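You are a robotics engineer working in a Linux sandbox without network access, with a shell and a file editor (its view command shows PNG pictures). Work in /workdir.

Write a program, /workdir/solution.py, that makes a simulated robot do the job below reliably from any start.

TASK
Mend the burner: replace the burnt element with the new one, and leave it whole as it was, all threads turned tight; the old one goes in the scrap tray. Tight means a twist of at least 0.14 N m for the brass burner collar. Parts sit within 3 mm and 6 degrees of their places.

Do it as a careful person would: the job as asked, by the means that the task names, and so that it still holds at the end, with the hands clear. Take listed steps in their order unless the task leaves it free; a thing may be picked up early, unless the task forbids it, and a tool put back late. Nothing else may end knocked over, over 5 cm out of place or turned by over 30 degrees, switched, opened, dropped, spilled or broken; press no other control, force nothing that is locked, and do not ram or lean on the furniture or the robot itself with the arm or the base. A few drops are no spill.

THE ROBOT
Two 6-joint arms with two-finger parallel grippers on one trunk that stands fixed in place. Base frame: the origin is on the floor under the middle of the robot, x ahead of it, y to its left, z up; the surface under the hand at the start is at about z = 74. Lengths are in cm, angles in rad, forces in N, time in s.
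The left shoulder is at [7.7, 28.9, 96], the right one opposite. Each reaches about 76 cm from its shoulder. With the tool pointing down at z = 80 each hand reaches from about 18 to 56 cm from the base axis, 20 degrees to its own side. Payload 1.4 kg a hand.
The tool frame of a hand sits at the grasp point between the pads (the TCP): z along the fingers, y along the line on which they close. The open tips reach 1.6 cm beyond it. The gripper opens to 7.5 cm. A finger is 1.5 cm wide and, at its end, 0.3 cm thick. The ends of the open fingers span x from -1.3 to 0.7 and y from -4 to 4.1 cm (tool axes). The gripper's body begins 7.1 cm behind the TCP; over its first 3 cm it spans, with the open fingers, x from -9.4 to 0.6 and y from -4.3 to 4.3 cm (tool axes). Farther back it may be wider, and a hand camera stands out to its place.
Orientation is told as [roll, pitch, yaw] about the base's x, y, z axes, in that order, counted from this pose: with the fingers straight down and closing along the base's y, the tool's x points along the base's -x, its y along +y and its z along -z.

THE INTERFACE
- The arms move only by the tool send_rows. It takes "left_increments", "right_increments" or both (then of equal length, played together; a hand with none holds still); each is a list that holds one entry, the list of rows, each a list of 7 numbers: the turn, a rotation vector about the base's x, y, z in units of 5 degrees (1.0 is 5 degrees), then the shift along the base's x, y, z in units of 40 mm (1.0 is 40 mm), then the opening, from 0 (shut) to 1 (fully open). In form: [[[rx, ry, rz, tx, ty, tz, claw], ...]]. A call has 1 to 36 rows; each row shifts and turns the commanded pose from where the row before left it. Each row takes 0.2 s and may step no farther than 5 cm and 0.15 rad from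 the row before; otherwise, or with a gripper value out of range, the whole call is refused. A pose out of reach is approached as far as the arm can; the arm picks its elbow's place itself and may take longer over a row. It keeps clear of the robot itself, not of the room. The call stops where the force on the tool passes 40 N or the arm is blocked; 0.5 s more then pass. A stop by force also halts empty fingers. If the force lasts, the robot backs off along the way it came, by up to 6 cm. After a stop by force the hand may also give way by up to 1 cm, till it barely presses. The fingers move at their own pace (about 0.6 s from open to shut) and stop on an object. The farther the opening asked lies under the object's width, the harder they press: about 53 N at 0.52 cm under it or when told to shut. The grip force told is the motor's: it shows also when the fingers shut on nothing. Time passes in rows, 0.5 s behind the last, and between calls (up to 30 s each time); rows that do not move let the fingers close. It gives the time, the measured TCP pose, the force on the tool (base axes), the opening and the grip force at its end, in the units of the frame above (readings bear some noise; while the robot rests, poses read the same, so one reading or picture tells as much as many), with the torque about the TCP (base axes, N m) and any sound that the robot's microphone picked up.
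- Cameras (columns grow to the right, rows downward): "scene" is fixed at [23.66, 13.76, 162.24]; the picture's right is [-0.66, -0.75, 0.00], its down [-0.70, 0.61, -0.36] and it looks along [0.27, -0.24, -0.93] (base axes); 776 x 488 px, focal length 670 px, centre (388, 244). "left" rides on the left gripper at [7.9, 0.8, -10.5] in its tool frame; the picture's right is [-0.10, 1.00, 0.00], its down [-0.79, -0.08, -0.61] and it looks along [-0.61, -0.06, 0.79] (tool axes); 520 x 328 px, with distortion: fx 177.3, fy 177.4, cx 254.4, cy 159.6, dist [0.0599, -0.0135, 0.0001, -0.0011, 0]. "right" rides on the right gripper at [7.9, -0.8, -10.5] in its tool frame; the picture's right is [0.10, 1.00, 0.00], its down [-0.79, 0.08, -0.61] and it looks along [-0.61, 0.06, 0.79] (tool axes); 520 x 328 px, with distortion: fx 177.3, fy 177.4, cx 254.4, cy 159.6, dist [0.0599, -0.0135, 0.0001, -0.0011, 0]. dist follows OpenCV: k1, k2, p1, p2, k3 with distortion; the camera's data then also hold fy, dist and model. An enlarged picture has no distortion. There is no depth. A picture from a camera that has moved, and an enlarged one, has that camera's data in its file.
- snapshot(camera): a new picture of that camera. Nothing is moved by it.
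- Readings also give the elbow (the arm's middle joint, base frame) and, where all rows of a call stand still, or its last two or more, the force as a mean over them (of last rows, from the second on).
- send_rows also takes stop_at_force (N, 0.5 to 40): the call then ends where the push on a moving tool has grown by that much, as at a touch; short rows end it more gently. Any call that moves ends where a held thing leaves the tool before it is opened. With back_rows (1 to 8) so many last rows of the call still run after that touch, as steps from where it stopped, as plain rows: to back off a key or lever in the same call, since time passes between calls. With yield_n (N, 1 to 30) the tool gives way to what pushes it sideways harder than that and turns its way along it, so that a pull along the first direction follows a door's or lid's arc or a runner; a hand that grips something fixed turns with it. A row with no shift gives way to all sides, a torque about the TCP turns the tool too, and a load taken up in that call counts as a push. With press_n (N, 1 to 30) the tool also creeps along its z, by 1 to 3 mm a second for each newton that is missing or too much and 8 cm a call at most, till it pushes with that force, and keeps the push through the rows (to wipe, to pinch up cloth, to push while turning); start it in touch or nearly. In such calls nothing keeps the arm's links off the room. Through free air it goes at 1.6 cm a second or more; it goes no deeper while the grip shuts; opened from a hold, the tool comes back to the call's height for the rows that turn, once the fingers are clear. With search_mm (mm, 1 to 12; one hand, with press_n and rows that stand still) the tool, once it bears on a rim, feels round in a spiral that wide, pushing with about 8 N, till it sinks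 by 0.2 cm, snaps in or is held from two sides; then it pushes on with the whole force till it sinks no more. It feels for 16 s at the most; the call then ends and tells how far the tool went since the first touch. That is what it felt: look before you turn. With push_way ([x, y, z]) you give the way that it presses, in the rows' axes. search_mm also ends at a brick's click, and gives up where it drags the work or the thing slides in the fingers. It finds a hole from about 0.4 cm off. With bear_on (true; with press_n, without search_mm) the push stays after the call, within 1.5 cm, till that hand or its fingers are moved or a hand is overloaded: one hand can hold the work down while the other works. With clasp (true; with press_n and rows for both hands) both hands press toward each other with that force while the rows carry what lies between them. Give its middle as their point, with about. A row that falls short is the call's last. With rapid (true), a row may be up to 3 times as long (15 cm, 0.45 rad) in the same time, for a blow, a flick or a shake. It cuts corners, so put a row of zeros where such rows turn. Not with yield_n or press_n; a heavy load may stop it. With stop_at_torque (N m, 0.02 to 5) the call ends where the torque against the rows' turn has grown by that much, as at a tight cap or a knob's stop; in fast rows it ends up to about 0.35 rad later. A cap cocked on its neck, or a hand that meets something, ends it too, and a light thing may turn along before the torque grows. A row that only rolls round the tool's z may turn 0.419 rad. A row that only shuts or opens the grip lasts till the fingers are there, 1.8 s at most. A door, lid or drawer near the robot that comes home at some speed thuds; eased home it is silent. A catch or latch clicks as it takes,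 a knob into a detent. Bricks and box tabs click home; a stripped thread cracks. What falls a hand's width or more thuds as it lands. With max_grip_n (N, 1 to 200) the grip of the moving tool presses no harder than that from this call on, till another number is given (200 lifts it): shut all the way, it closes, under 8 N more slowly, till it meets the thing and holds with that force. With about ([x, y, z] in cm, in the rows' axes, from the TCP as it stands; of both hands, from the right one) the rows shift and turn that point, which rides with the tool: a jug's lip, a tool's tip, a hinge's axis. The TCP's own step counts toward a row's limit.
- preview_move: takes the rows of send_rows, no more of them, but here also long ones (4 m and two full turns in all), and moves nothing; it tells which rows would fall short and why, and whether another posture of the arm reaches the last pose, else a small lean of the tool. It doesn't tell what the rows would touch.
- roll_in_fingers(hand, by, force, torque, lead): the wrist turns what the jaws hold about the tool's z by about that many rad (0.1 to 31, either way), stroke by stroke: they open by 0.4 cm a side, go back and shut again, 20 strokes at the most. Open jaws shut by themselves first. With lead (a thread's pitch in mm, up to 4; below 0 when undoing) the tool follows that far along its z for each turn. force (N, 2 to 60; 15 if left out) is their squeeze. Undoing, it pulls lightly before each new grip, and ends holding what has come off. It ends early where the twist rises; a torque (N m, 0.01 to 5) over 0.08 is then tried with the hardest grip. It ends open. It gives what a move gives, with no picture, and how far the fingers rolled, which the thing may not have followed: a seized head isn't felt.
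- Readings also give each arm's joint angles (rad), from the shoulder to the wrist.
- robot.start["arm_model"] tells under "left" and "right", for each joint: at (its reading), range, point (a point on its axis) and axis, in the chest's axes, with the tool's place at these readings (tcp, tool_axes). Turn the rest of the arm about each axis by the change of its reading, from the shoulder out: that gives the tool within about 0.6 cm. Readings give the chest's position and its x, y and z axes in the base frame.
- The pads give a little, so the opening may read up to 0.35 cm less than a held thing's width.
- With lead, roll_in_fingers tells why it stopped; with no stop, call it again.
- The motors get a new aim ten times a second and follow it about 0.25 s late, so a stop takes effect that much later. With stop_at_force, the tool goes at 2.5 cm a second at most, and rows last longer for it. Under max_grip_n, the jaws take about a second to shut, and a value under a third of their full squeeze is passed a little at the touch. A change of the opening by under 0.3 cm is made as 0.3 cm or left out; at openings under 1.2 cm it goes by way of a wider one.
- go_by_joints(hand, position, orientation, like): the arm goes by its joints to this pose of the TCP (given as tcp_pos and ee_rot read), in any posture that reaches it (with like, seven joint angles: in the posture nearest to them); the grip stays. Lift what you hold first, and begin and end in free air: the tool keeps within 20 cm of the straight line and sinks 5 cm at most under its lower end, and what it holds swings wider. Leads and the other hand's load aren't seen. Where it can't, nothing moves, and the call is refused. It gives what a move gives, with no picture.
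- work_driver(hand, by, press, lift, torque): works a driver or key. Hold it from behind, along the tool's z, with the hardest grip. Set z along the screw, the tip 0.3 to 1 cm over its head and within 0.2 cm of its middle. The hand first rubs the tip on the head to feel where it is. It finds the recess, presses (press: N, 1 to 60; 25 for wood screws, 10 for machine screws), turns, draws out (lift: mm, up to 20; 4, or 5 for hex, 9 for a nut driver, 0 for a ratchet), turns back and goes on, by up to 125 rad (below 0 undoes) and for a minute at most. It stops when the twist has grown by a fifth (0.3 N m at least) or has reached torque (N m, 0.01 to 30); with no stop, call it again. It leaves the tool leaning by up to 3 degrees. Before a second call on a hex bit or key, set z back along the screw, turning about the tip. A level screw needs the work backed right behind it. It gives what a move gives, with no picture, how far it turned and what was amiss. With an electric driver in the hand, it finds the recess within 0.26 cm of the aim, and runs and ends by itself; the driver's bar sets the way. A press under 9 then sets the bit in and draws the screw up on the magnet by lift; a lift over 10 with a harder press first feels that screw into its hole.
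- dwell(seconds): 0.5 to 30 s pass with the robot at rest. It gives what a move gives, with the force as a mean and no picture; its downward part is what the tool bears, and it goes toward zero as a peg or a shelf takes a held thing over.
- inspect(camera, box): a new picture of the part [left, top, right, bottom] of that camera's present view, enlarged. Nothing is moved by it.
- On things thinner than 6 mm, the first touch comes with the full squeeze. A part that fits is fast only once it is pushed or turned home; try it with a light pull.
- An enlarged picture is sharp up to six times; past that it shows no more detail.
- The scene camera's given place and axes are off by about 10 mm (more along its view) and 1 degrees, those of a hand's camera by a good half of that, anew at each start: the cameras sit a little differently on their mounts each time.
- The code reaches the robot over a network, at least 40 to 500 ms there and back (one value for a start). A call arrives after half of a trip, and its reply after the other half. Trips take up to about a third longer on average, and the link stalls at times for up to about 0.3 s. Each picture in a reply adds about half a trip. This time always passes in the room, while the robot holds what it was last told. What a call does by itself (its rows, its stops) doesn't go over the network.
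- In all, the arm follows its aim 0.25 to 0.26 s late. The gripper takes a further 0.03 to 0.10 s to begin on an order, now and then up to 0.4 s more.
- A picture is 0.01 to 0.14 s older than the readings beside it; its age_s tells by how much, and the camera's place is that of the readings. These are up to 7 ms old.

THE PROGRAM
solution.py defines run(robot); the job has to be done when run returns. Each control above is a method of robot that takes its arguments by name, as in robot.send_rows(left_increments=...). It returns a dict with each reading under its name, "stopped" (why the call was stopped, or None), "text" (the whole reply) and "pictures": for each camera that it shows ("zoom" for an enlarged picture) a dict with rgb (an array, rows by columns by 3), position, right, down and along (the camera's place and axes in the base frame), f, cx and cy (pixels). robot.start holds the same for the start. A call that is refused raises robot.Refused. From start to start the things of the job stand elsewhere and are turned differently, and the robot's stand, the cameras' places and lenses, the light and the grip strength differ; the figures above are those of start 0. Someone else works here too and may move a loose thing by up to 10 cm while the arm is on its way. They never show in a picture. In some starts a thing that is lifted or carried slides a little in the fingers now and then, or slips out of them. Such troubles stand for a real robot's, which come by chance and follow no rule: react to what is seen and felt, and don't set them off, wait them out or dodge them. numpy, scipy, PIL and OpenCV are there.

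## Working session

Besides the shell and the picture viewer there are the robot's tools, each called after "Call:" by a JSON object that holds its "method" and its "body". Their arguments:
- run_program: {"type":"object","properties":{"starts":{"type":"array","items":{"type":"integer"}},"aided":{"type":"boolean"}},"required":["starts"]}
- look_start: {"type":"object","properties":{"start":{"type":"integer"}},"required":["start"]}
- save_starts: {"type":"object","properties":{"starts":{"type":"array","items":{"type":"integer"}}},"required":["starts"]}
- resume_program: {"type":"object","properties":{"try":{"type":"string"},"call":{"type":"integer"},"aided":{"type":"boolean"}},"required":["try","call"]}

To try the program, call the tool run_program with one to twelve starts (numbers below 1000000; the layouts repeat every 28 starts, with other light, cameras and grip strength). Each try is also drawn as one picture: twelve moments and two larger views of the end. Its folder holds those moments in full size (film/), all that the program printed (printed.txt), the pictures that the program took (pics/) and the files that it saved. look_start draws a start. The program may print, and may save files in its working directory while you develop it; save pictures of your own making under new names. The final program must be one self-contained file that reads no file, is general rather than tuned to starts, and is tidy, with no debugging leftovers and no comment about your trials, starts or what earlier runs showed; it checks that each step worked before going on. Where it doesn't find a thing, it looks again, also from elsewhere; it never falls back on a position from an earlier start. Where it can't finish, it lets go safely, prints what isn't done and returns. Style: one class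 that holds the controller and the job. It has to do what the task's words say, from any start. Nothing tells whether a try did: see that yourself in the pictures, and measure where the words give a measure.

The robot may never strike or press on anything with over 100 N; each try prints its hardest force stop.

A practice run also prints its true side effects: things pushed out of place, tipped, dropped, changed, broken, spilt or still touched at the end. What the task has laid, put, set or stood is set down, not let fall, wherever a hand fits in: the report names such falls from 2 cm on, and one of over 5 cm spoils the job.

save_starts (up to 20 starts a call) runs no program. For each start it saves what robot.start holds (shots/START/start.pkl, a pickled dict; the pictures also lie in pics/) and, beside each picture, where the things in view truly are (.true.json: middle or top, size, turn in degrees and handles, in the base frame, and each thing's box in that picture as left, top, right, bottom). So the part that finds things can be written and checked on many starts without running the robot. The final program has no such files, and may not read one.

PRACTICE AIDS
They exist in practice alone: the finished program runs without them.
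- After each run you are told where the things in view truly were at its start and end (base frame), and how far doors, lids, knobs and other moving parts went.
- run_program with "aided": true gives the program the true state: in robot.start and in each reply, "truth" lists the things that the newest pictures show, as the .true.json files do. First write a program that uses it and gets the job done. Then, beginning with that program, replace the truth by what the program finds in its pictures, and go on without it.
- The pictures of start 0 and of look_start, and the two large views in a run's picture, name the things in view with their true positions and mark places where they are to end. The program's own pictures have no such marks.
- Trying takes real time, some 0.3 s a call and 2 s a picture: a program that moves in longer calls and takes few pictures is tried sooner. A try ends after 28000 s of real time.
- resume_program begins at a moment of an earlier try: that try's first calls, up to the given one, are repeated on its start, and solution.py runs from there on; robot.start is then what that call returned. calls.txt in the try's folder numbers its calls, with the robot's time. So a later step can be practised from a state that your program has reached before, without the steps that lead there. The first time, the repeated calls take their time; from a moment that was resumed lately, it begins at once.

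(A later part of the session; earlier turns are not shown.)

View /workdir/view/a.png

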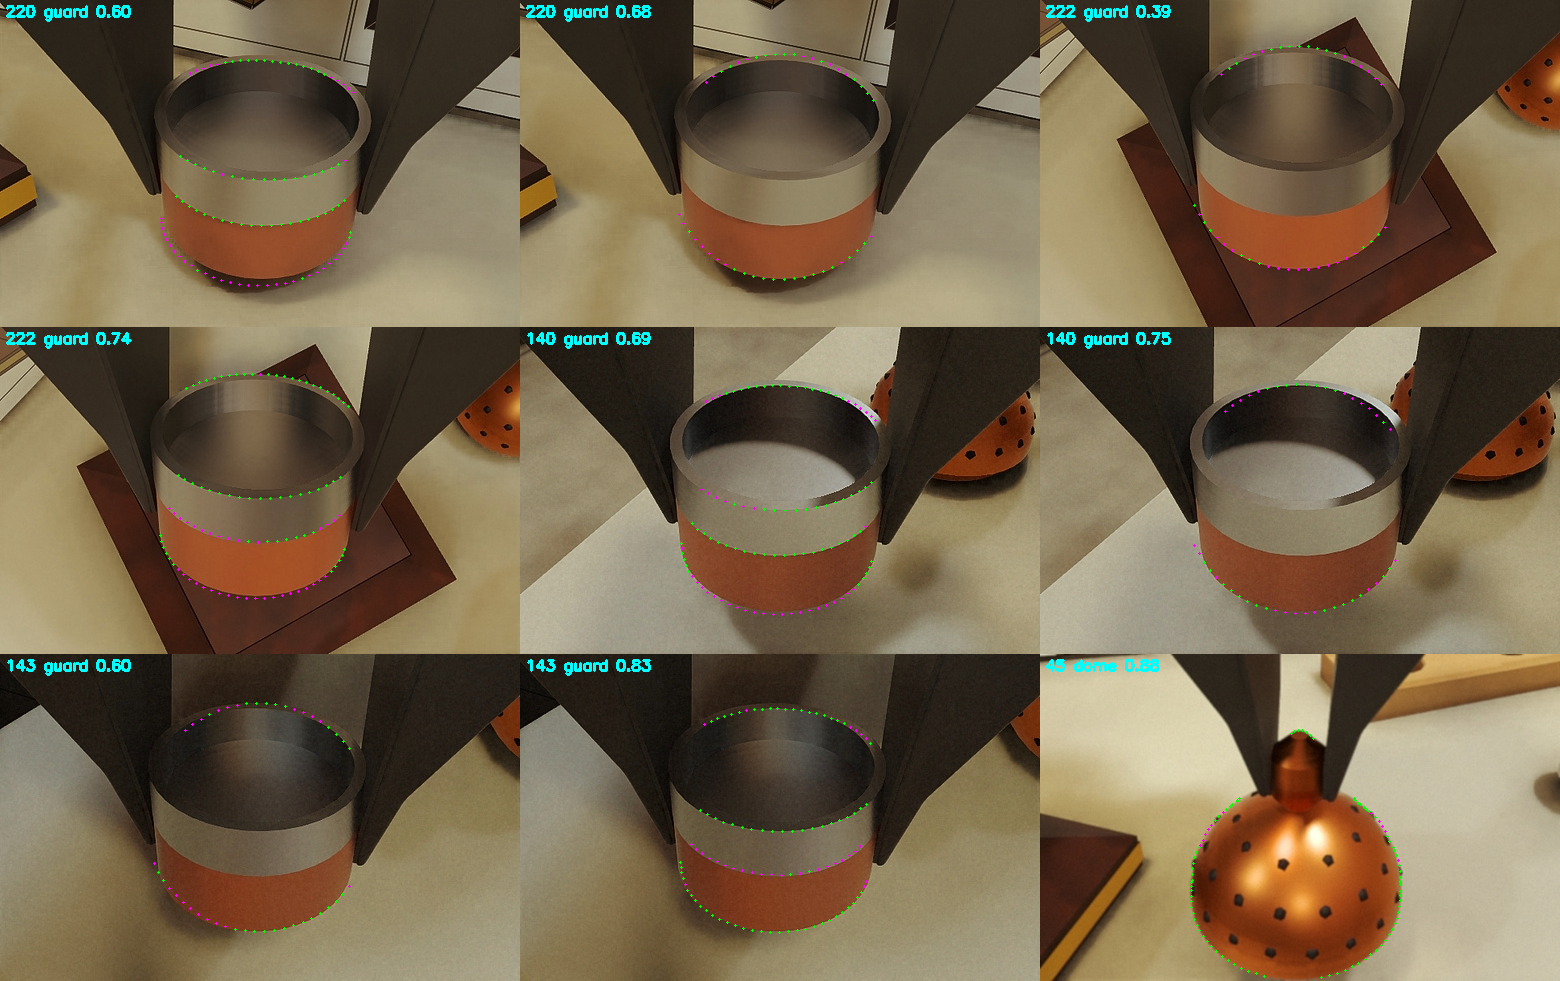

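```bash
cd /workdir/src; ls; wc -l [a-k]_*.py; cat a_data.py b_geo.py
```

```text
a_data.py
b_geo.py
br.sh
c_ctl.py
d_job.py
dev.py
ed.py
f1.py
lg.sh
m1.py
mk.sh
mock.py
mv.py
o1.py
o2.py
o3.py
o4.py
o5.py
o6.py
o7.py
off.py
old
r1.py
r2.py
rel.py
rp.py
sh.py
smoke.py
x1.py
x2.py
x3.py
x4.py
x5.py
x6.py
x7.py
x8.py
x9.py
  131 a_data.py
  429 b_geo.py
  437 c_ctl.py
  457 d_job.py
 1454 total
"""Mend the incense burner: take it apart, change the element and put it together again.

Every thing is a solid of known profile, and its pose is measured by fitting that solid's edges
to enlarged pictures of the hand cameras. Sightings of the burner and of the hand's own fingers
also feed a Kalman filter that learns how the arm and its camera differ from their readings.
Lengths are in cm, angles in rad, and poses are 4x4 matrices.
"""
from collections import namedtuple
from contextlib import suppress
from itertools import islice, product

import cv2
import numpy as np
from numpy.linalg import inv, norm
from scipy.spatial.transform import Rotation

TABLE_Z = 74.0
SIDE = {"left": 1, "right": -1}

TABLE, WOOD, GOLD, BRASS, RIM = (170, 165, 140), (58, 28, 22), (110, 70, 22), (140, 92, 20), (105, 70, 15)
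COPPER, CLAY, STEEL, SHADE, RED = (135, 55, 18), (160, 70, 38), (140, 130, 105), (85, 75, 62), (140, 30, 22)
WHITE, GREY, COIL, SOOT, EMBER = (200, 195, 175), (145, 135, 105), (140, 70, 30), (62, 50, 40), (85, 42, 28)


def element(top, side, coil):
    rings = [(r, 2.4, colour) for r, colour in zip((1.27, 1.13, 0.87, 0.72, 0.46, 0.32), (top, coil) * 3)]
    return [(0, 1, side), (1.67, 1.03, side), (1.8, 1.13, side), (1.8, 2.3, side), (1.71, 2.38, top), *rings,
            (0, 2.4, top)]


# Profiles: radius, height, and the colour of the face that ends there.
SHAPES = {
    "base": [(0, 0.2, WOOD), (5.5, 0.23, WOOD), (5.52, 0.44, WOOD), (5.54, 1.31, GOLD), (5.52, 1.59, WOOD),
             (3.04, 3.02, WOOD), (3.05, 3.52, GOLD), (3.67, 4.5, WOOD), (3.64, 5, GOLD), (0, 5, WOOD)],
    "neck": [(0, 5, BRASS), (2.5, 5, BRASS), (2.5, 6, BRASS), (2.33, 6.22, BRASS), (0, 6.2, BRASS)],
    "collar": [(2.55, 0, BRASS), (2.96, 0.02, BRASS), (2.99, 1.7, BRASS), (2.85, 2.1, BRASS), (2.83, 3.8, BRASS),
               (2.89, 4.1, BRASS), (2.95, 5.1, BRASS), (2.52, 5.07, RIM), (2.4, 4.3, RIM), (2, 4.28, RIM),
               (2.06, 3.94, RIM), (2.45, 3.9, RIM), (2.55, 0, RIM)],
    "dome": [(0, 0, COPPER), (2.3, 0, COPPER), (2.4, 0.7, COPPER), (2.91, 0.68, COPPER), (2.81, 1.53, COPPER),
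             (2.52, 2.18, COPPER), (1.89, 2.98, COPPER), (1.05, 3.5, COPPER), (0.39, 3.76, COPPER),
             (0.68, 4.18, COPPER), (0.68, 5.28, COPPER), (0.2, 5.8, COPPER), (0, 5.8, COPPER)],
    "ring": [(1.9, 0, CLAY), (2.34, 0.02, CLAY), (2.34, 1.8, CLAY), (1.9, 1.8, CLAY), (1.9, 0, CLAY)],
    "dish": [(0, 0, STEEL), (1.8, 0, STEEL), (1.8, 0.4, STEEL), (2.34, 0.4, STEEL), (2.34, 1.59, STEEL),
             (2.05, 1.57, SHADE), (2.05, 0.5, SHADE), (0, 0.5, SHADE)],
    "old": element(SOOT, SOOT, EMBER),
    "new": element(WHITE, GREY, COIL),
    "pin": [(0, 0, BRASS), (0.07, 0, BRASS), (0.17, 0.2, BRASS), (0.17, 1, BRASS)],
    "tray": [(0, 0, RED), (5, 0, RED), (5, 2.2, RED), (4.6, 2.2, RED), (4.6, 0.4, RED), (0, 0.4, RED)],
}
SQUARE = {"base", "tray"}


def up(z):
    """The pose, or the shift, z above the origin."""
    out = np.eye(4)
    out[2, 3] = z
    return out


# The solids of each thing. The guard ring and the dish that sits in it are moved as one.
BODIES = {
    "burner": [("base", up(0)), ("neck", up(0))],
    "tray": [("tray", np.diag([1.2, 1, 1, 1]))],
    "guard": [("ring", up(0)), ("dish", up(1.4))],
    **{name: [(name, up(0))] for name in ("dome", "collar", "old", "new")},
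}

# seat: height of the part's foot in the whole burner; entry: how far it slides on to get there;
# width, band: its width at the grip, and the heights between which the finger tips may end;
# lean, force: the best lean of the hand, and its grip; rights: the tilt from which it stands up by itself;
# rests: the tilts at which it can lie.
Part = namedtuple("Part", "title seat entry width band lean force rights rests")
ELEMENT_RESTS = (0.52, np.pi / 2, np.pi)
PARTS = {
    "old": Part("burnt element", 5.2, 1.0, 3.6, (1.25, 2.1), 0.45, 50, 0.4, ELEMENT_RESTS),
    "new": Part("new element", 5.2, 1.0, 3.6, (1.2, 2.1), 0.7, 200, 0.4, ELEMENT_RESTS),
    "guard": Part("guard ring with the dish", 6.2, 1.4, 4.68, (0.6, 2.6), 0.4, 25, 0.6, ()),
    "collar": Part("collar", 5.2, 3.2, 5.9, (1.2, 4.5), 0.25, 35, 0.6, (np.pi / 2,)),
    "dome": Part("dome", 9.6, 0.7, 1.36, (4.05, 5.4), 0.35, 30, 0.8, (2.15,)),
}
PITCH, THREAD, PIN_OFFSET = 0.25, 0.76, 0.9
TIGHT = 0.3  # N m as the motors reckon it: the twist asked for, with a margin for their friction

# How a thing shows from above: its radius and height, and the bounds of its tone.
Look = namedtuple("Look", "radius height low high")
LOOKS = {
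    "burner": Look(6, 3, (-9, 0.27, 0), (-0.8, 0.7, 0.55)),
    "tray": Look(5.5, 1, (-9, 0.8, -1), (0, 9, 0.45)),
    "new": Look(2, 2, (-0.7, -1, -1), (9, 0.35, 0.35)),
    "old": Look(1.8, 2, (-9, 0, -1), (-0.6, 0.7, 0.4)),
    "guard": Look(2.3, 2, (-9, -1, -1), (-0.3, 0.9, 0.65)),
    "collar": Look(3, 3, (-9, 0.15, 0.55), (9, 0.7, 9)),
    "dome": Look(2.7, 2.5, (-9, 0.45, 0.45), (9, 0.95, 1.1)),
}

# The table's surface in front of the robot, cell by cell.
CELL = 0.5
GRID = np.dstack(np.broadcast_arrays(*np.ogrid[15:80:CELL, -70:70:CELL], TABLE_Z))

# The outline of a finger as its camera sees it, from the middle of its pad.
FINGER = np.array([(0.7, 1.92, -4.5), (0.7, 1.3, -3), (0.7, 0.62, -1.3), (0.7, 0.2, 1.55), (0.55, 0, 1.6),
                   (-0.8, 0, 1.6), (-2.09, 0, 0), (-4.62, 0.23, -2.4)])

# Points on the hand behind its finger tips (tool frame), each with the room that it needs.
HULL = np.array([(7.9, 0, -10.5, 3.5)] + [(x, y * s, z, 1) for s in (1, 0, -1) for x, y, z in (
    (0.7, 4.5, -4), (-5, 4.5, -3), (0.6, 5, -7.1), (-4.4, 5, -7.1), (-9.4, 5, -7.1), (0.6, 5, -14),
    (-9.4, 5, -14), (-12, 4, -18), (-12, 4, -26), (-4, 4, -26))])

# How far an arm may differ from its readings: for each joint its zero, its sag under load, its scale
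# and its play; then turn and shift of the arm's stand, of the tool from place to place, and of the camera.
ARM_SD = np.r_[[0.035] * 7, 0.001, 0.002, 0.001, 0.003, 0.006, 0.01, 0.005, [0.008] * 5, 0.003, 0.003, [0.0008] * 7,
               [0.004] * 3, [0.1] * 3, [0.003] * 3, [0.05] * 3, [0.01] * 3, [0.45] * 3]
JOINTS, PLAY, STAND, DRIFT, MOUNT = slice(0, 28), slice(21, 28), slice(28, 34), slice(34, 40), slice(40, 46)
SLOT = {"left": slice(0, 46), "right": slice(46, 92), "burner": slice(92, 98)}
EDGE_NOISE = 2.0

# A fitted pose, with the share of its edges that were met and the information matrix that they give.
Fit = namedtuple("Fit", "share frame info")

# A way to move a part: the tool's pose on the part, and the part's pose on the burner, the tray or the table.
Plan = namedtuple("Plan", "cost hand grip support goal")


class Mishap(Exception):
    """A step went wrong, and may be tried again."""


class Stuck(Exception):
    """The job cannot go on."""


# ---------------------------------------------------------------------------------------------- geometry

def rot(vector):
    """Rotation matrix of a rotation vector."""
    return cv2.Rodrigues(np.array(vector, float))[0]


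def pose(turn=np.eye(3), place=(0, 0, 0)):
    """Pose of a rotation matrix and a position."""
    out = np.eye(4)
    out[:3, :3], out[:3, 3] = turn, place
    return out


def spin(angle):
    """A turn about z."""
    return pose(rot([0, 0, angle]))


def about(pivot, vector):
    """A turn by a rotation vector about a point."""
    turn = rot(vector)
    return pose(turn, pivot - turn @ pivot)


def attitude(heading, lean):
    """The tool's axes with the fingers leaning from straight down toward a heading."""
    return rot([0, 0, heading]) @ rot([0, np.pi - lean, 0])


def square_up(axes):
    """The rotation matrix nearest to three rounded axes."""
    u, _, v = np.linalg.svd(np.array(axes, float).T)
    return u @ v


def nudged(frame, step):
    """The pose turned about its own origin by step[:3] and shifted by step[3:]."""
    return pose(rot(step[:3]) @ frame[:3, :3], frame[:3, 3] + step[3:])


def difference(a, b):
    """The step that nudges pose b onto pose a."""
    turn = Rotation.from_matrix(a[..., :3, :3] @ b[..., :3, :3].swapaxes(-1, -2))
    return np.concatenate([turn.as_rotvec(), a[..., :3, 3] - b[..., :3, 3]], -1)


def alike(a, b, turn, shift):
    step = difference(a, b)
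    return (norm(step[..., :3], axis=-1) < turn) & (norm(step[..., 3:], axis=-1) < shift)


def apply(frame, points):
    return np.asarray(points, float) @ frame[:3, :3].T + frame[:3, 3]


def carried(frames, points):
    """The places of points on each of many poses."""
    return np.asarray(points, float) @ frames[:, :3, :3].swapaxes(1, 2) + frames[:, None, :3, 3]


def twists(axes, pivot):
    """The twists (columns) of unit turns about, and unit shifts along, three axes through a point."""
    return np.block([[axes, np.zeros((3, 3))], [np.cross(pivot, axes.T).T, axes]])


def tilt(frame):
    return np.arccos(np.clip(frame[2, 2], -1, 1))


def yaw(frame):
    return np.arctan2(frame[1, 0] - frame[0, 1], frame[0, 0] + frame[1, 1])


def apart(a, b):
    """The level distance between two poses."""
    return norm(a[:2, 3] - b[:2, 3])


def title(name):
    return PARTS[name].title if name in PARTS else name


def extent(name, frame):
    """The lowest and the highest z of a thing."""
    rims = np.vstack([profile(shape)[0] + (0, at[2, 3]) for shape, at in BODIES[name]])
    middle, swing = frame[2, 3] + rims[:, 1] * frame[2, 2], rims[:, 0] * np.sin(tilt(frame))
    return (middle - swing).min(), (middle + swing).max()


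def middle_of(name, frame):
    return apply(frame, (0, 0, np.mean(extent(name, up(0)))))


def lying(name, turn):
    """The pose of a thing, turned by a rotation vector, that lies on the plane z = 0 over the origin."""
    frame = pose(rot(turn))
    return pose(rot(turn), (*-middle_of(name, frame)[:2], -extent(name, frame)[0]))


def resting_poses(name):
    """The ways in which a thing may lie over the origin: the usual ones, then those after a fall."""
    if name not in PARTS:
        return [[spin(step * np.pi / 12) for step in range(6 if name == "burner" else 12)]]
    fallen = [spin(step * np.pi / 6) @ lying(name, (rest, 0, 0))
              for rest in PARTS[name].rests for step in range(12 if rest < 3 else 1)]
    return [[up(0)], [up(0), *fallen]]


def grip_on(name, heading, lean):
    """The tool's pose on a part, with the part's axis between the middles of the pads."""
    low, high = PARTS[name].band
    corners = np.array([0.8, -0.7]) * np.sin(lean) + 0.6 * np.cos(lean)
    height = low + corners.max() if abs(lean) < np.pi / 2 else high + corners.min()
    return pose(attitude(heading, lean), (0, 0, height)) @ pose(place=(0.1, 0, -1))


# ---------------------------------------------------------------------------------------------- vision

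def to_pixels(pic, points):
    """Pixels of points in the camera's frame."""
    return points[..., :2] / np.maximum(points[..., 2:], 0.1) * pic["f"] + (pic["cx"] - 0.5, pic["cy"] - 0.5)


def to_rays(pic, pixels):
    flat = (np.asarray(pixels, float) - (pic["cx"] - 0.5, pic["cy"] - 0.5)) / pic["f"]
    return np.concatenate([flat, np.ones_like(flat[..., :1])], -1)


def sample(image, pixels):
    pixels = pixels.astype(np.float32)
    return cv2.remap(image, pixels[..., 0], pixels[..., 1], cv2.INTER_LINEAR, borderMode=cv2.BORDER_REPLICATE)


def tone(colours):
    """Light, redness and yellowness of colours, on a scale whose steps do not change with the lighting."""
    return np.log(np.asarray(colours, np.float32) + 12) @ np.float32([[0.3, 1, 0], [0.5, -1, 1], [0.2, 0, -1]])


def in_view(pic, pixels):
    """Which pixels lie in the picture and clear of the hand."""
    height, width = pic["hidden"].shape
    inside = (pixels > 3).all(-1) & (pixels < (width - 4, height - 4)).all(-1)
    inside[inside] = ~pic["hidden"][tuple(pixels[inside][:, ::-1].astype(int).T)]
    return inside


def profile(shape):
    rows = SHAPES[shape]
    return np.array([row[:2] for row in rows], float), np.array([row[2] for row in rows[1:]], float)


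def placed(bodies, frame):
    return [(shape, frame @ at) for shape, at in bodies]


def cast(bodies, rays):
    """Depth and colour of what each ray from the camera meets first."""
    depth = np.full(len(rays), np.inf)
    colour = np.tile(np.array(TABLE, float), (len(rays), 1))
    for shape, frame in bodies:
        corners, colours = profile(shape)
        eye, ways = inv(frame)[:3, 3], rays @ inv(frame)[:3, :3].T
        ball = norm(corners * (1.5 if shape in SQUARE else 1, 1), axis=1).max()
        near = np.flatnonzero(norm(np.cross(eye, ways), axis=1) < ball * norm(ways, axis=1))
        if not len(near):
            continue
        way, start, run = ways[near, None], corners[:-1], np.diff(corners, axis=0)
        length = norm(run, axis=1)
        a, b = run[:, 1] / length, -run[:, 0] / length
        k, m = a * start[:, 0] + b * (start[:, 1] - eye[2]), b * way[..., 2]
        with np.errstate(all="ignore"):
            if shape in SQUARE:
                t = np.array([(k - s * a * eye[i]) / (m + s * a * way[..., i]) for i in (0, 1) for s in (1, -1)])
            else:
                qa = a * a * (way[..., :2] ** 2).sum(-1) - m * m
                qb = a * a * (way[..., :2] @ eye[:2]) + k * m
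                root = np.sqrt(np.maximum(qb * qb - qa * (a * a * (eye[:2] @ eye[:2]) - k * k), 0))
                t = np.array([(-qb - root) / qa, (-qb + root) / qa])
            x, y, z = (eye[i] + t * way[..., i] for i in range(3))
            r = (np.maximum(abs(x), abs(y)) if shape in SQUARE else np.hypot(x, y)) - start[:, 0]
            z = z - start[:, 1]
            along = a * z - b * r
            hit = (abs(a * r + b * z) < 1e-3) & (along >= 0) & (along <= length) & (t > 0)
        t = np.where(hit, t, np.inf).min(0)
        first = t.min(1) < depth[near]
        depth[near[first]], colour[near[first]] = t.min(1)[first], colours[t.argmin(1)[first]]
    return depth, colour


def outline(shape, frame, spacing):
    """Points and tangents, in the camera's frame, of a solid's edges and silhouette."""
    corners, _ = profile(shape)
    eye = inv(frame)[:3, 3]
    points, tangents = [], []
    for r, z in corners[corners[:, 0] > 0]:
        if shape in SQUARE:
            s = np.linspace(-r, r, int(2 * r / spacing) + 3)[1:-1]
            for quarter in range(4):
                turn = rot([0, 0, quarter * np.pi / 2])
                points.append(np.c_[s * 0 + r, s, s * 0 + z] @ turn.T)
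                tangents.append(np.tile(turn[:, 1], (len(s), 1)))
        else:
            s = np.linspace(0, 2 * np.pi, max(int(2 * np.pi * r / spacing), 12), endpoint=False)
            points.append(np.c_[r * np.cos(s), r * np.sin(s), s * 0 + z])
            tangents.append(np.c_[-np.sin(s), np.cos(s), s * 0])
    for (r, z), (dr, dz) in zip(corners, np.diff(corners, axis=0)):
        if abs(dz) < 0.05:
            continue
        if shape in SQUARE:
            sides = product((1, -1), repeat=2)
        else:
            cosine = (r + dr / dz * (eye[2] - z)) / max(norm(eye[:2]), 1e-6)
            if abs(cosine) >= 1:
                continue
            angles = np.arctan2(eye[1], eye[0]) + np.arccos(cosine) * np.array([1, -1])
            sides = zip(np.cos(angles), np.sin(angles))
        count = int(np.hypot(dr, dz) / spacing * 1.3) + 1
        s = (np.arange(count) + 0.5) / count
        for x, y in sides:
            run = np.array([dr * x, dr * y, dz])
            points.append((r * x, r * y, z) + s[:, None] * run)
            tangents.append(np.tile(run / norm(run), (count, 1)))
    return apply(frame, np.vstack(points)), np.vstack(tangents) @ frame[:3, :3].T


def drawn(pic, points, tangents):
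    """Those edge points that lie in the picture, with their pixels and normals."""
    pixels = to_pixels(pic, points)
    along = to_pixels(pic, points + 0.01 * tangents) - pixels
    normals = along[:, ::-1] * (1, -1) / (norm(along, axis=1, keepdims=True) + 1e-9)
    keep = (points[:, 2] > 2) & in_view(pic, pixels)
    return points[keep], pixels[keep], normals[keep]


def solid_edges(pic, bodies, others=(), spacing=0.2):
    """A model of solids: for a pose it gives the visible edge points, their pixels, normals and colour steps."""
    def model(frame):
        scene = placed(bodies, frame)
        lines = [outline(shape, at, spacing) for shape, at in scene]
        points, pixels, normals = drawn(pic, *map(np.vstack, zip(*lines)))
        scene += others
        keep = cast(scene, to_rays(pic, pixels))[0] > points[:, 2] - 0.12
        points, pixels, normals = points[keep], pixels[keep], normals[keep]
        ahead, behind = (cast(scene, to_rays(pic, pixels + s * normals))[1] for s in (1, -1))
        steps, keep = tone(ahead) - tone(behind), np.flatnonzero(norm(ahead - behind, axis=1) > 20)
        marks = np.c_[pixels * frame[2, 3] // (0.7 * spacing * pic["f"]), normals * steps[:, :1] > 0]
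        keep = keep[np.unique(marks[keep], axis=0, return_index=True)[1]]  # edges that fall together count once
        return points[keep], pixels[keep], normals[keep], steps[keep]
    return model


def finger_edges(pic, opening):
    """The same kind of model for the outline of the camera's own fingers."""
    points, tangents = [], []
    for side in (1, -1):
        line = (FINGER + (0, opening / 2, 0)) * (1, side, 1)
        for a, b in zip(line, line[1:]):
            count = int(np.clip(norm(b - a) / 0.1, 2, 10))
            points.extend(a + (np.arange(count)[:, None] + 0.5) / count * (b - a))
            tangents.extend([side * (a - b)] * count)

    def model(frame):
        shown = drawn(pic, apply(frame, points), tangents @ frame[:3, :3].T)
        return *shown, np.tile([1.0, 0, 0], (len(shown[0]), 1))
    return model


def edge_offsets(pic, pixels, normals, steps, reach):
    """How far along its normal each expected edge is seen (px), and how well it answers to its step (0 to 1)."""
    offsets = np.arange(-reach - 1.5, reach + 1.51, 0.5)
    line, along = pixels[:, None] + offsets[:, None] * normals[:, None], normals[:, None, ::-1] * (1.5, -1.5)
    strip = sum(sample(pic["soft"], line + s * along) for s in (-1, 0, 1)) / 3
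    size = norm(strip[:, 5:-1] - strip[:, 1:-5], axis=2)
    change, offsets = tone(strip[:, 6:]) - tone(strip[:, :-6]), offsets[3:-3]
    hue = norm(steps[:, 1:], axis=1, keepdims=True) + 1e-6
    by_hue = np.maximum(np.einsum("nkc,nc->nk", change[..., 1:], steps[:, 1:]), 0) / hue ** 2
    by_light = np.tanh(abs(change[..., 0]) / 0.08) * np.where(change[..., 0] * steps[:, :1] > 0, 1, 0.75)
    blend = 0.7 * np.minimum(hue / 0.5, 1)
    quality = (blend * np.tanh(by_hue / 0.3) + (1 - blend) * by_light) * np.tanh(size / 8)
    quality[:, 1:-1] *= (size[:, 1:-1] >= size[:, :-2]) & (size[:, 1:-1] > size[:, 2:])
    best = 1 + (quality * size ** 0.1 * np.exp(-0.5 * (offsets / reach) ** 2))[:, 1:-1].argmax(1)
    rows = np.arange(len(best))
    before, middle, after = (size[rows, best + i] for i in (-1, 0, 1))
    fine = np.clip(0.5 * (after - before) / np.maximum(2 * middle - before - after, 1e-6), -1, 1)
    return offsets[best] + 0.5 * fine, np.clip(quality[rows, best] * 1.6 - 0.3, 0, 1)


def edge_maps(pic, shrink):
    """How clearly warmth and light rise in each of 16 directions, near each pixel of the shrunk picture."""
    if shrink not in pic["maps"]:
        small, hidden = (cv2.resize(pic[key].astype(np.float32), None, fx=shrink, fy=shrink,
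                                    interpolation=cv2.INTER_AREA) for key in ("soft", "hidden"))
        tones, maps = tone(small), []
        for channel, faint in ((tones[..., 1] + tones[..., 2], 0.08), (tones[..., 0], 0.04)):
            dy, dx = np.gradient(channel)
            size = np.hypot(dx, dy) + 1e-6
            for angle in np.arange(16) * np.pi / 8:
                cosine = np.maximum(dx * float(np.cos(angle)) + dy * float(np.sin(angle)), 0) / size
                rise = size * size / (size * size + faint ** 2) * np.square(cosine * cosine * cosine)
                maps.append(np.where(hidden > 0, 0.3, 0.3 * rise + 0.7 * cv2.dilate(rise, None)))
        pic["maps"][shrink] = maps[:16], [np.maximum(maps[16 + i], 0.75 * maps[16 + (i + 8) % 16]) for i in range(16)]
    return pic["maps"][shrink]


def matches(pic, guess, model, spread):
    """The best few shifts of a guessed pose for laying its edges on the picture's: (score, pose) of each."""
    points, pixels, normals, steps = model(guess)
    if len(points) < 12:
        return []
    shrink = 0.5 ** (max(round(2 * np.log2(np.ptp(pixels, axis=0).max() / 70)), 0) / 2)
    warm, light = edge_maps(pic, shrink)
    middle = points.mean(0)
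    slope = np.c_[np.eye(2), -middle[:2] / middle[2]] * pic["f"] * shrink / middle[2]
    doubt = slope @ spread[3:, 3:] @ slope.T + np.eye(2)
    reach = np.minimum(2.5 * np.sqrt(np.diag(doubt)), 100).astype(int)
    shifts = np.stack(np.meshgrid(*(np.arange(-r, r + 1) for r in reach)), -1)
    score, every = 0, slice(None, None, len(points) // 200 + 1)
    for pixel, normal, step in zip(pixels[every], normals[every], steps[every]):
        way = round(np.arctan2(normal[1], normal[0]) * 8 / np.pi)
        blend = 0.7 * min(abs(step[1] + step[2]) / 0.5, 1)
        for maps, rise, weight in ((warm, step[1] + step[2], blend), (light, step[0], 1 - blend)):
            score += weight * cv2.getRectSubPix(maps[(way + 8 * (rise < 0)) % 16], tuple(2 * reach + 1),
                                                tuple((pixel + 0.5) * shrink - 0.5))
    score *= (1 - 0.02 * (shifts @ inv(doubt) * shifts).sum(-1)) / len(pixels[every])
    peaks = (score >= cv2.dilate(score, np.ones((5, 5)))) & (score > 0.8 * score.max())
    gain = spread[3:, 3:] @ slope.T @ inv(doubt)
    return [(score[peaks][i], pose(place=gain @ shifts[peaks][i]) @ guess) for i in np.argsort(-score[peaks])[:3]]


def refine(pic, frame, guess, model, spread):
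    """Pull a model's edges onto the nearest like edges of the picture."""
    firm = inv(spread)
    for wide in (0.05, 0.035, 0.02, 0.01, 0):
        points, pixels, normals, steps = model(frame)
        if len(points) < 12:
            return Fit(0.0, guess, None)
        span = np.ptp(pixels, axis=0).max()
        reach = np.clip(round(wide * span), 3, 12)
        seen, clear = edge_offsets(pic, pixels, normals, steps, reach)
        pull = np.c_[normals, -(normals * points[:, :2]).sum(1) / points[:, 2]] * pic["f"] / points[:, 2:]
        slope = np.c_[np.cross(points - frame[:3, 3], pull), pull]
        step, back = np.zeros(6), difference(guess, frame)
        for width in reach * np.array([1.0, 0.7, 0.5, 0.4, 0.3]):
            weight = clear / (1 + ((seen - slope @ step) / width) ** 2) ** 2 / EDGE_NOISE ** 2
            info = slope.T @ (slope * weight[:, None])
            step = np.linalg.solve(info + firm, slope.T @ (weight * seen) + firm @ back)
        frame = nudged(frame, step)
    return Fit(float(np.mean(clear * (abs(seen - slope @ step) < min(0.6 + 0.005 * span, 1.8)))), frame, info)


def fit(pic, guesses, model, spread):
    """The best fit of a model to a picture, from guessed poses (camera's frame) with the covariance spread."""
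    starts = []
    for guess in guesses:
        ray = guess[:3, 3]
        count = min(int(45 / np.sqrt(ray @ inv(spread[3:, 3:]) @ ray)), 2 if len(guesses) < 8 else 0)
        for farther in 0.04 * np.arange(-count, count + 1):
            starts += [(*match, guess) for match in matches(pic, pose(place=farther * ray) @ guess, model, spread)]
    starts.sort(key=lambda start: -start[0])
    best = Fit(0.0, guesses[0], None)
    for _, frame, guess in starts[:4 + len(guesses) // 8]:
        best = max(best, refine(pic, frame, guess, model, spread), key=lambda found: found.share)
        if best.share > 0.8:
            break
    return best


def from_above(pic, image, height=0.0):
    """An image of a picture's size as it lies over the cells of the grid; zero where these are not seen."""
    points = apply(inv(pic["pose"]), GRID + (0, 0, height))
    pixels = to_pixels(pic, points)
    steep = norm(points, axis=2) < 2.6 * (pic["pose"][2, 3] - TABLE_Z)
    return sample(image.astype(np.float32), pixels) * (in_view(pic, pixels) & (points[..., 2] > 2) & steep)


def edgy(pic):
    """Which pixels lie at an edge."""
    slope = norm(np.gradient(cv2.GaussianBlur(tone(pic["soft"]), (0, 0), 0.8), axis=(0, 1)), axis=(0, 3))
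    return cv2.dilate(np.uint8(slope > 0.012 + 2 * np.percentile(slope, 25)), None) > 0


def bare_table(pic, burner):
    """The radius of bare table seen round each cell. The table is the plain surface next to the burner."""
    room = cv2.distanceTransform(np.uint8(from_above(pic, ~edgy(pic)) > 0.9), cv2.DIST_L2, 5) * CELL
    labels = cv2.connectedComponents(np.uint8(room > 0.7))[1]
    distance = norm(GRID - burner[:3, 3], axis=2)
    votes = (labels > 0) * (distance < 11) * np.exp(-distance / 3) * from_above(pic, pic["soft"].mean(2)) ** 4
    return room * (labels > 0) * (labels == np.bincount(labels.ravel(), votes.ravel()).argmax())


def disc_mean(cells, radius):
    kernel = cv2.getStructuringElement(cv2.MORPH_ELLIPSE, (2 * round(radius / CELL) + 1,) * 2)
    return cv2.filter2D(np.float32(cells), -1, kernel / kernel.sum())


def roundness(light, seen, radius):
    """How much the edges near each cell run in circles round it."""
    dx, dy = np.gradient(light) * cv2.erode(seen, None)
    edges = (dx + 1j * dy) ** 2 / (dx * dx + dy * dy + 0.03 ** 2)
    x, y = np.mgrid[-7:8, -7:8] * CELL
    rings = np.exp(2j * np.arctan2(y, x)) * (np.hypot(x, y) > 0.7) * (np.hypot(x, y) < radius + 0.4)
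    votes = cv2.filter2D(edges.real, -1, rings.real) + cv2.filter2D(edges.imag, -1, rings.imag)
    return cv2.dilate(np.maximum(votes, 0), None) / abs(rings).sum()


def likeness(pic, name, room):
    """How much each cell looks like the middle of a thing: of its tone and, for a part, round and amid bare table."""
    look, tones, edges = LOOKS[name], tone(pic["soft"]), edgy(pic)
    tones[..., 0] -= np.percentile(tones[..., 0], 85)
    like = ((tones > look.low) & (tones < look.high)).all(2) & (edges | (name != "new"))
    like, plain, light, seen = (from_above(pic, image, look.height)
                                for image in (like, ~edges, tones[..., 0], np.ones_like(like)))
    score = disc_mean(like, look.radius)
    if name not in PARTS:
        return cv2.GaussianBlur(score, (0, 0), 1.5)
    amid = disc_mean(plain * (0.3 + 0.7 * (room > 0)), look.radius + 4) / (disc_mean(seen, look.radius + 4) + 0.1)
    return score * (0.3 + amid) * (0.02 + roundness(light, seen, look.radius))


def peaks_of(score, spacing, least):
    """The cells where a score peaks, the best first."""
    score = score.copy()
    while score.max() > least:
        cell = np.unravel_index(score.argmax(), score.shape)
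        yield cell
        score[norm(GRID - GRID[cell], axis=2) < spacing] = least
```

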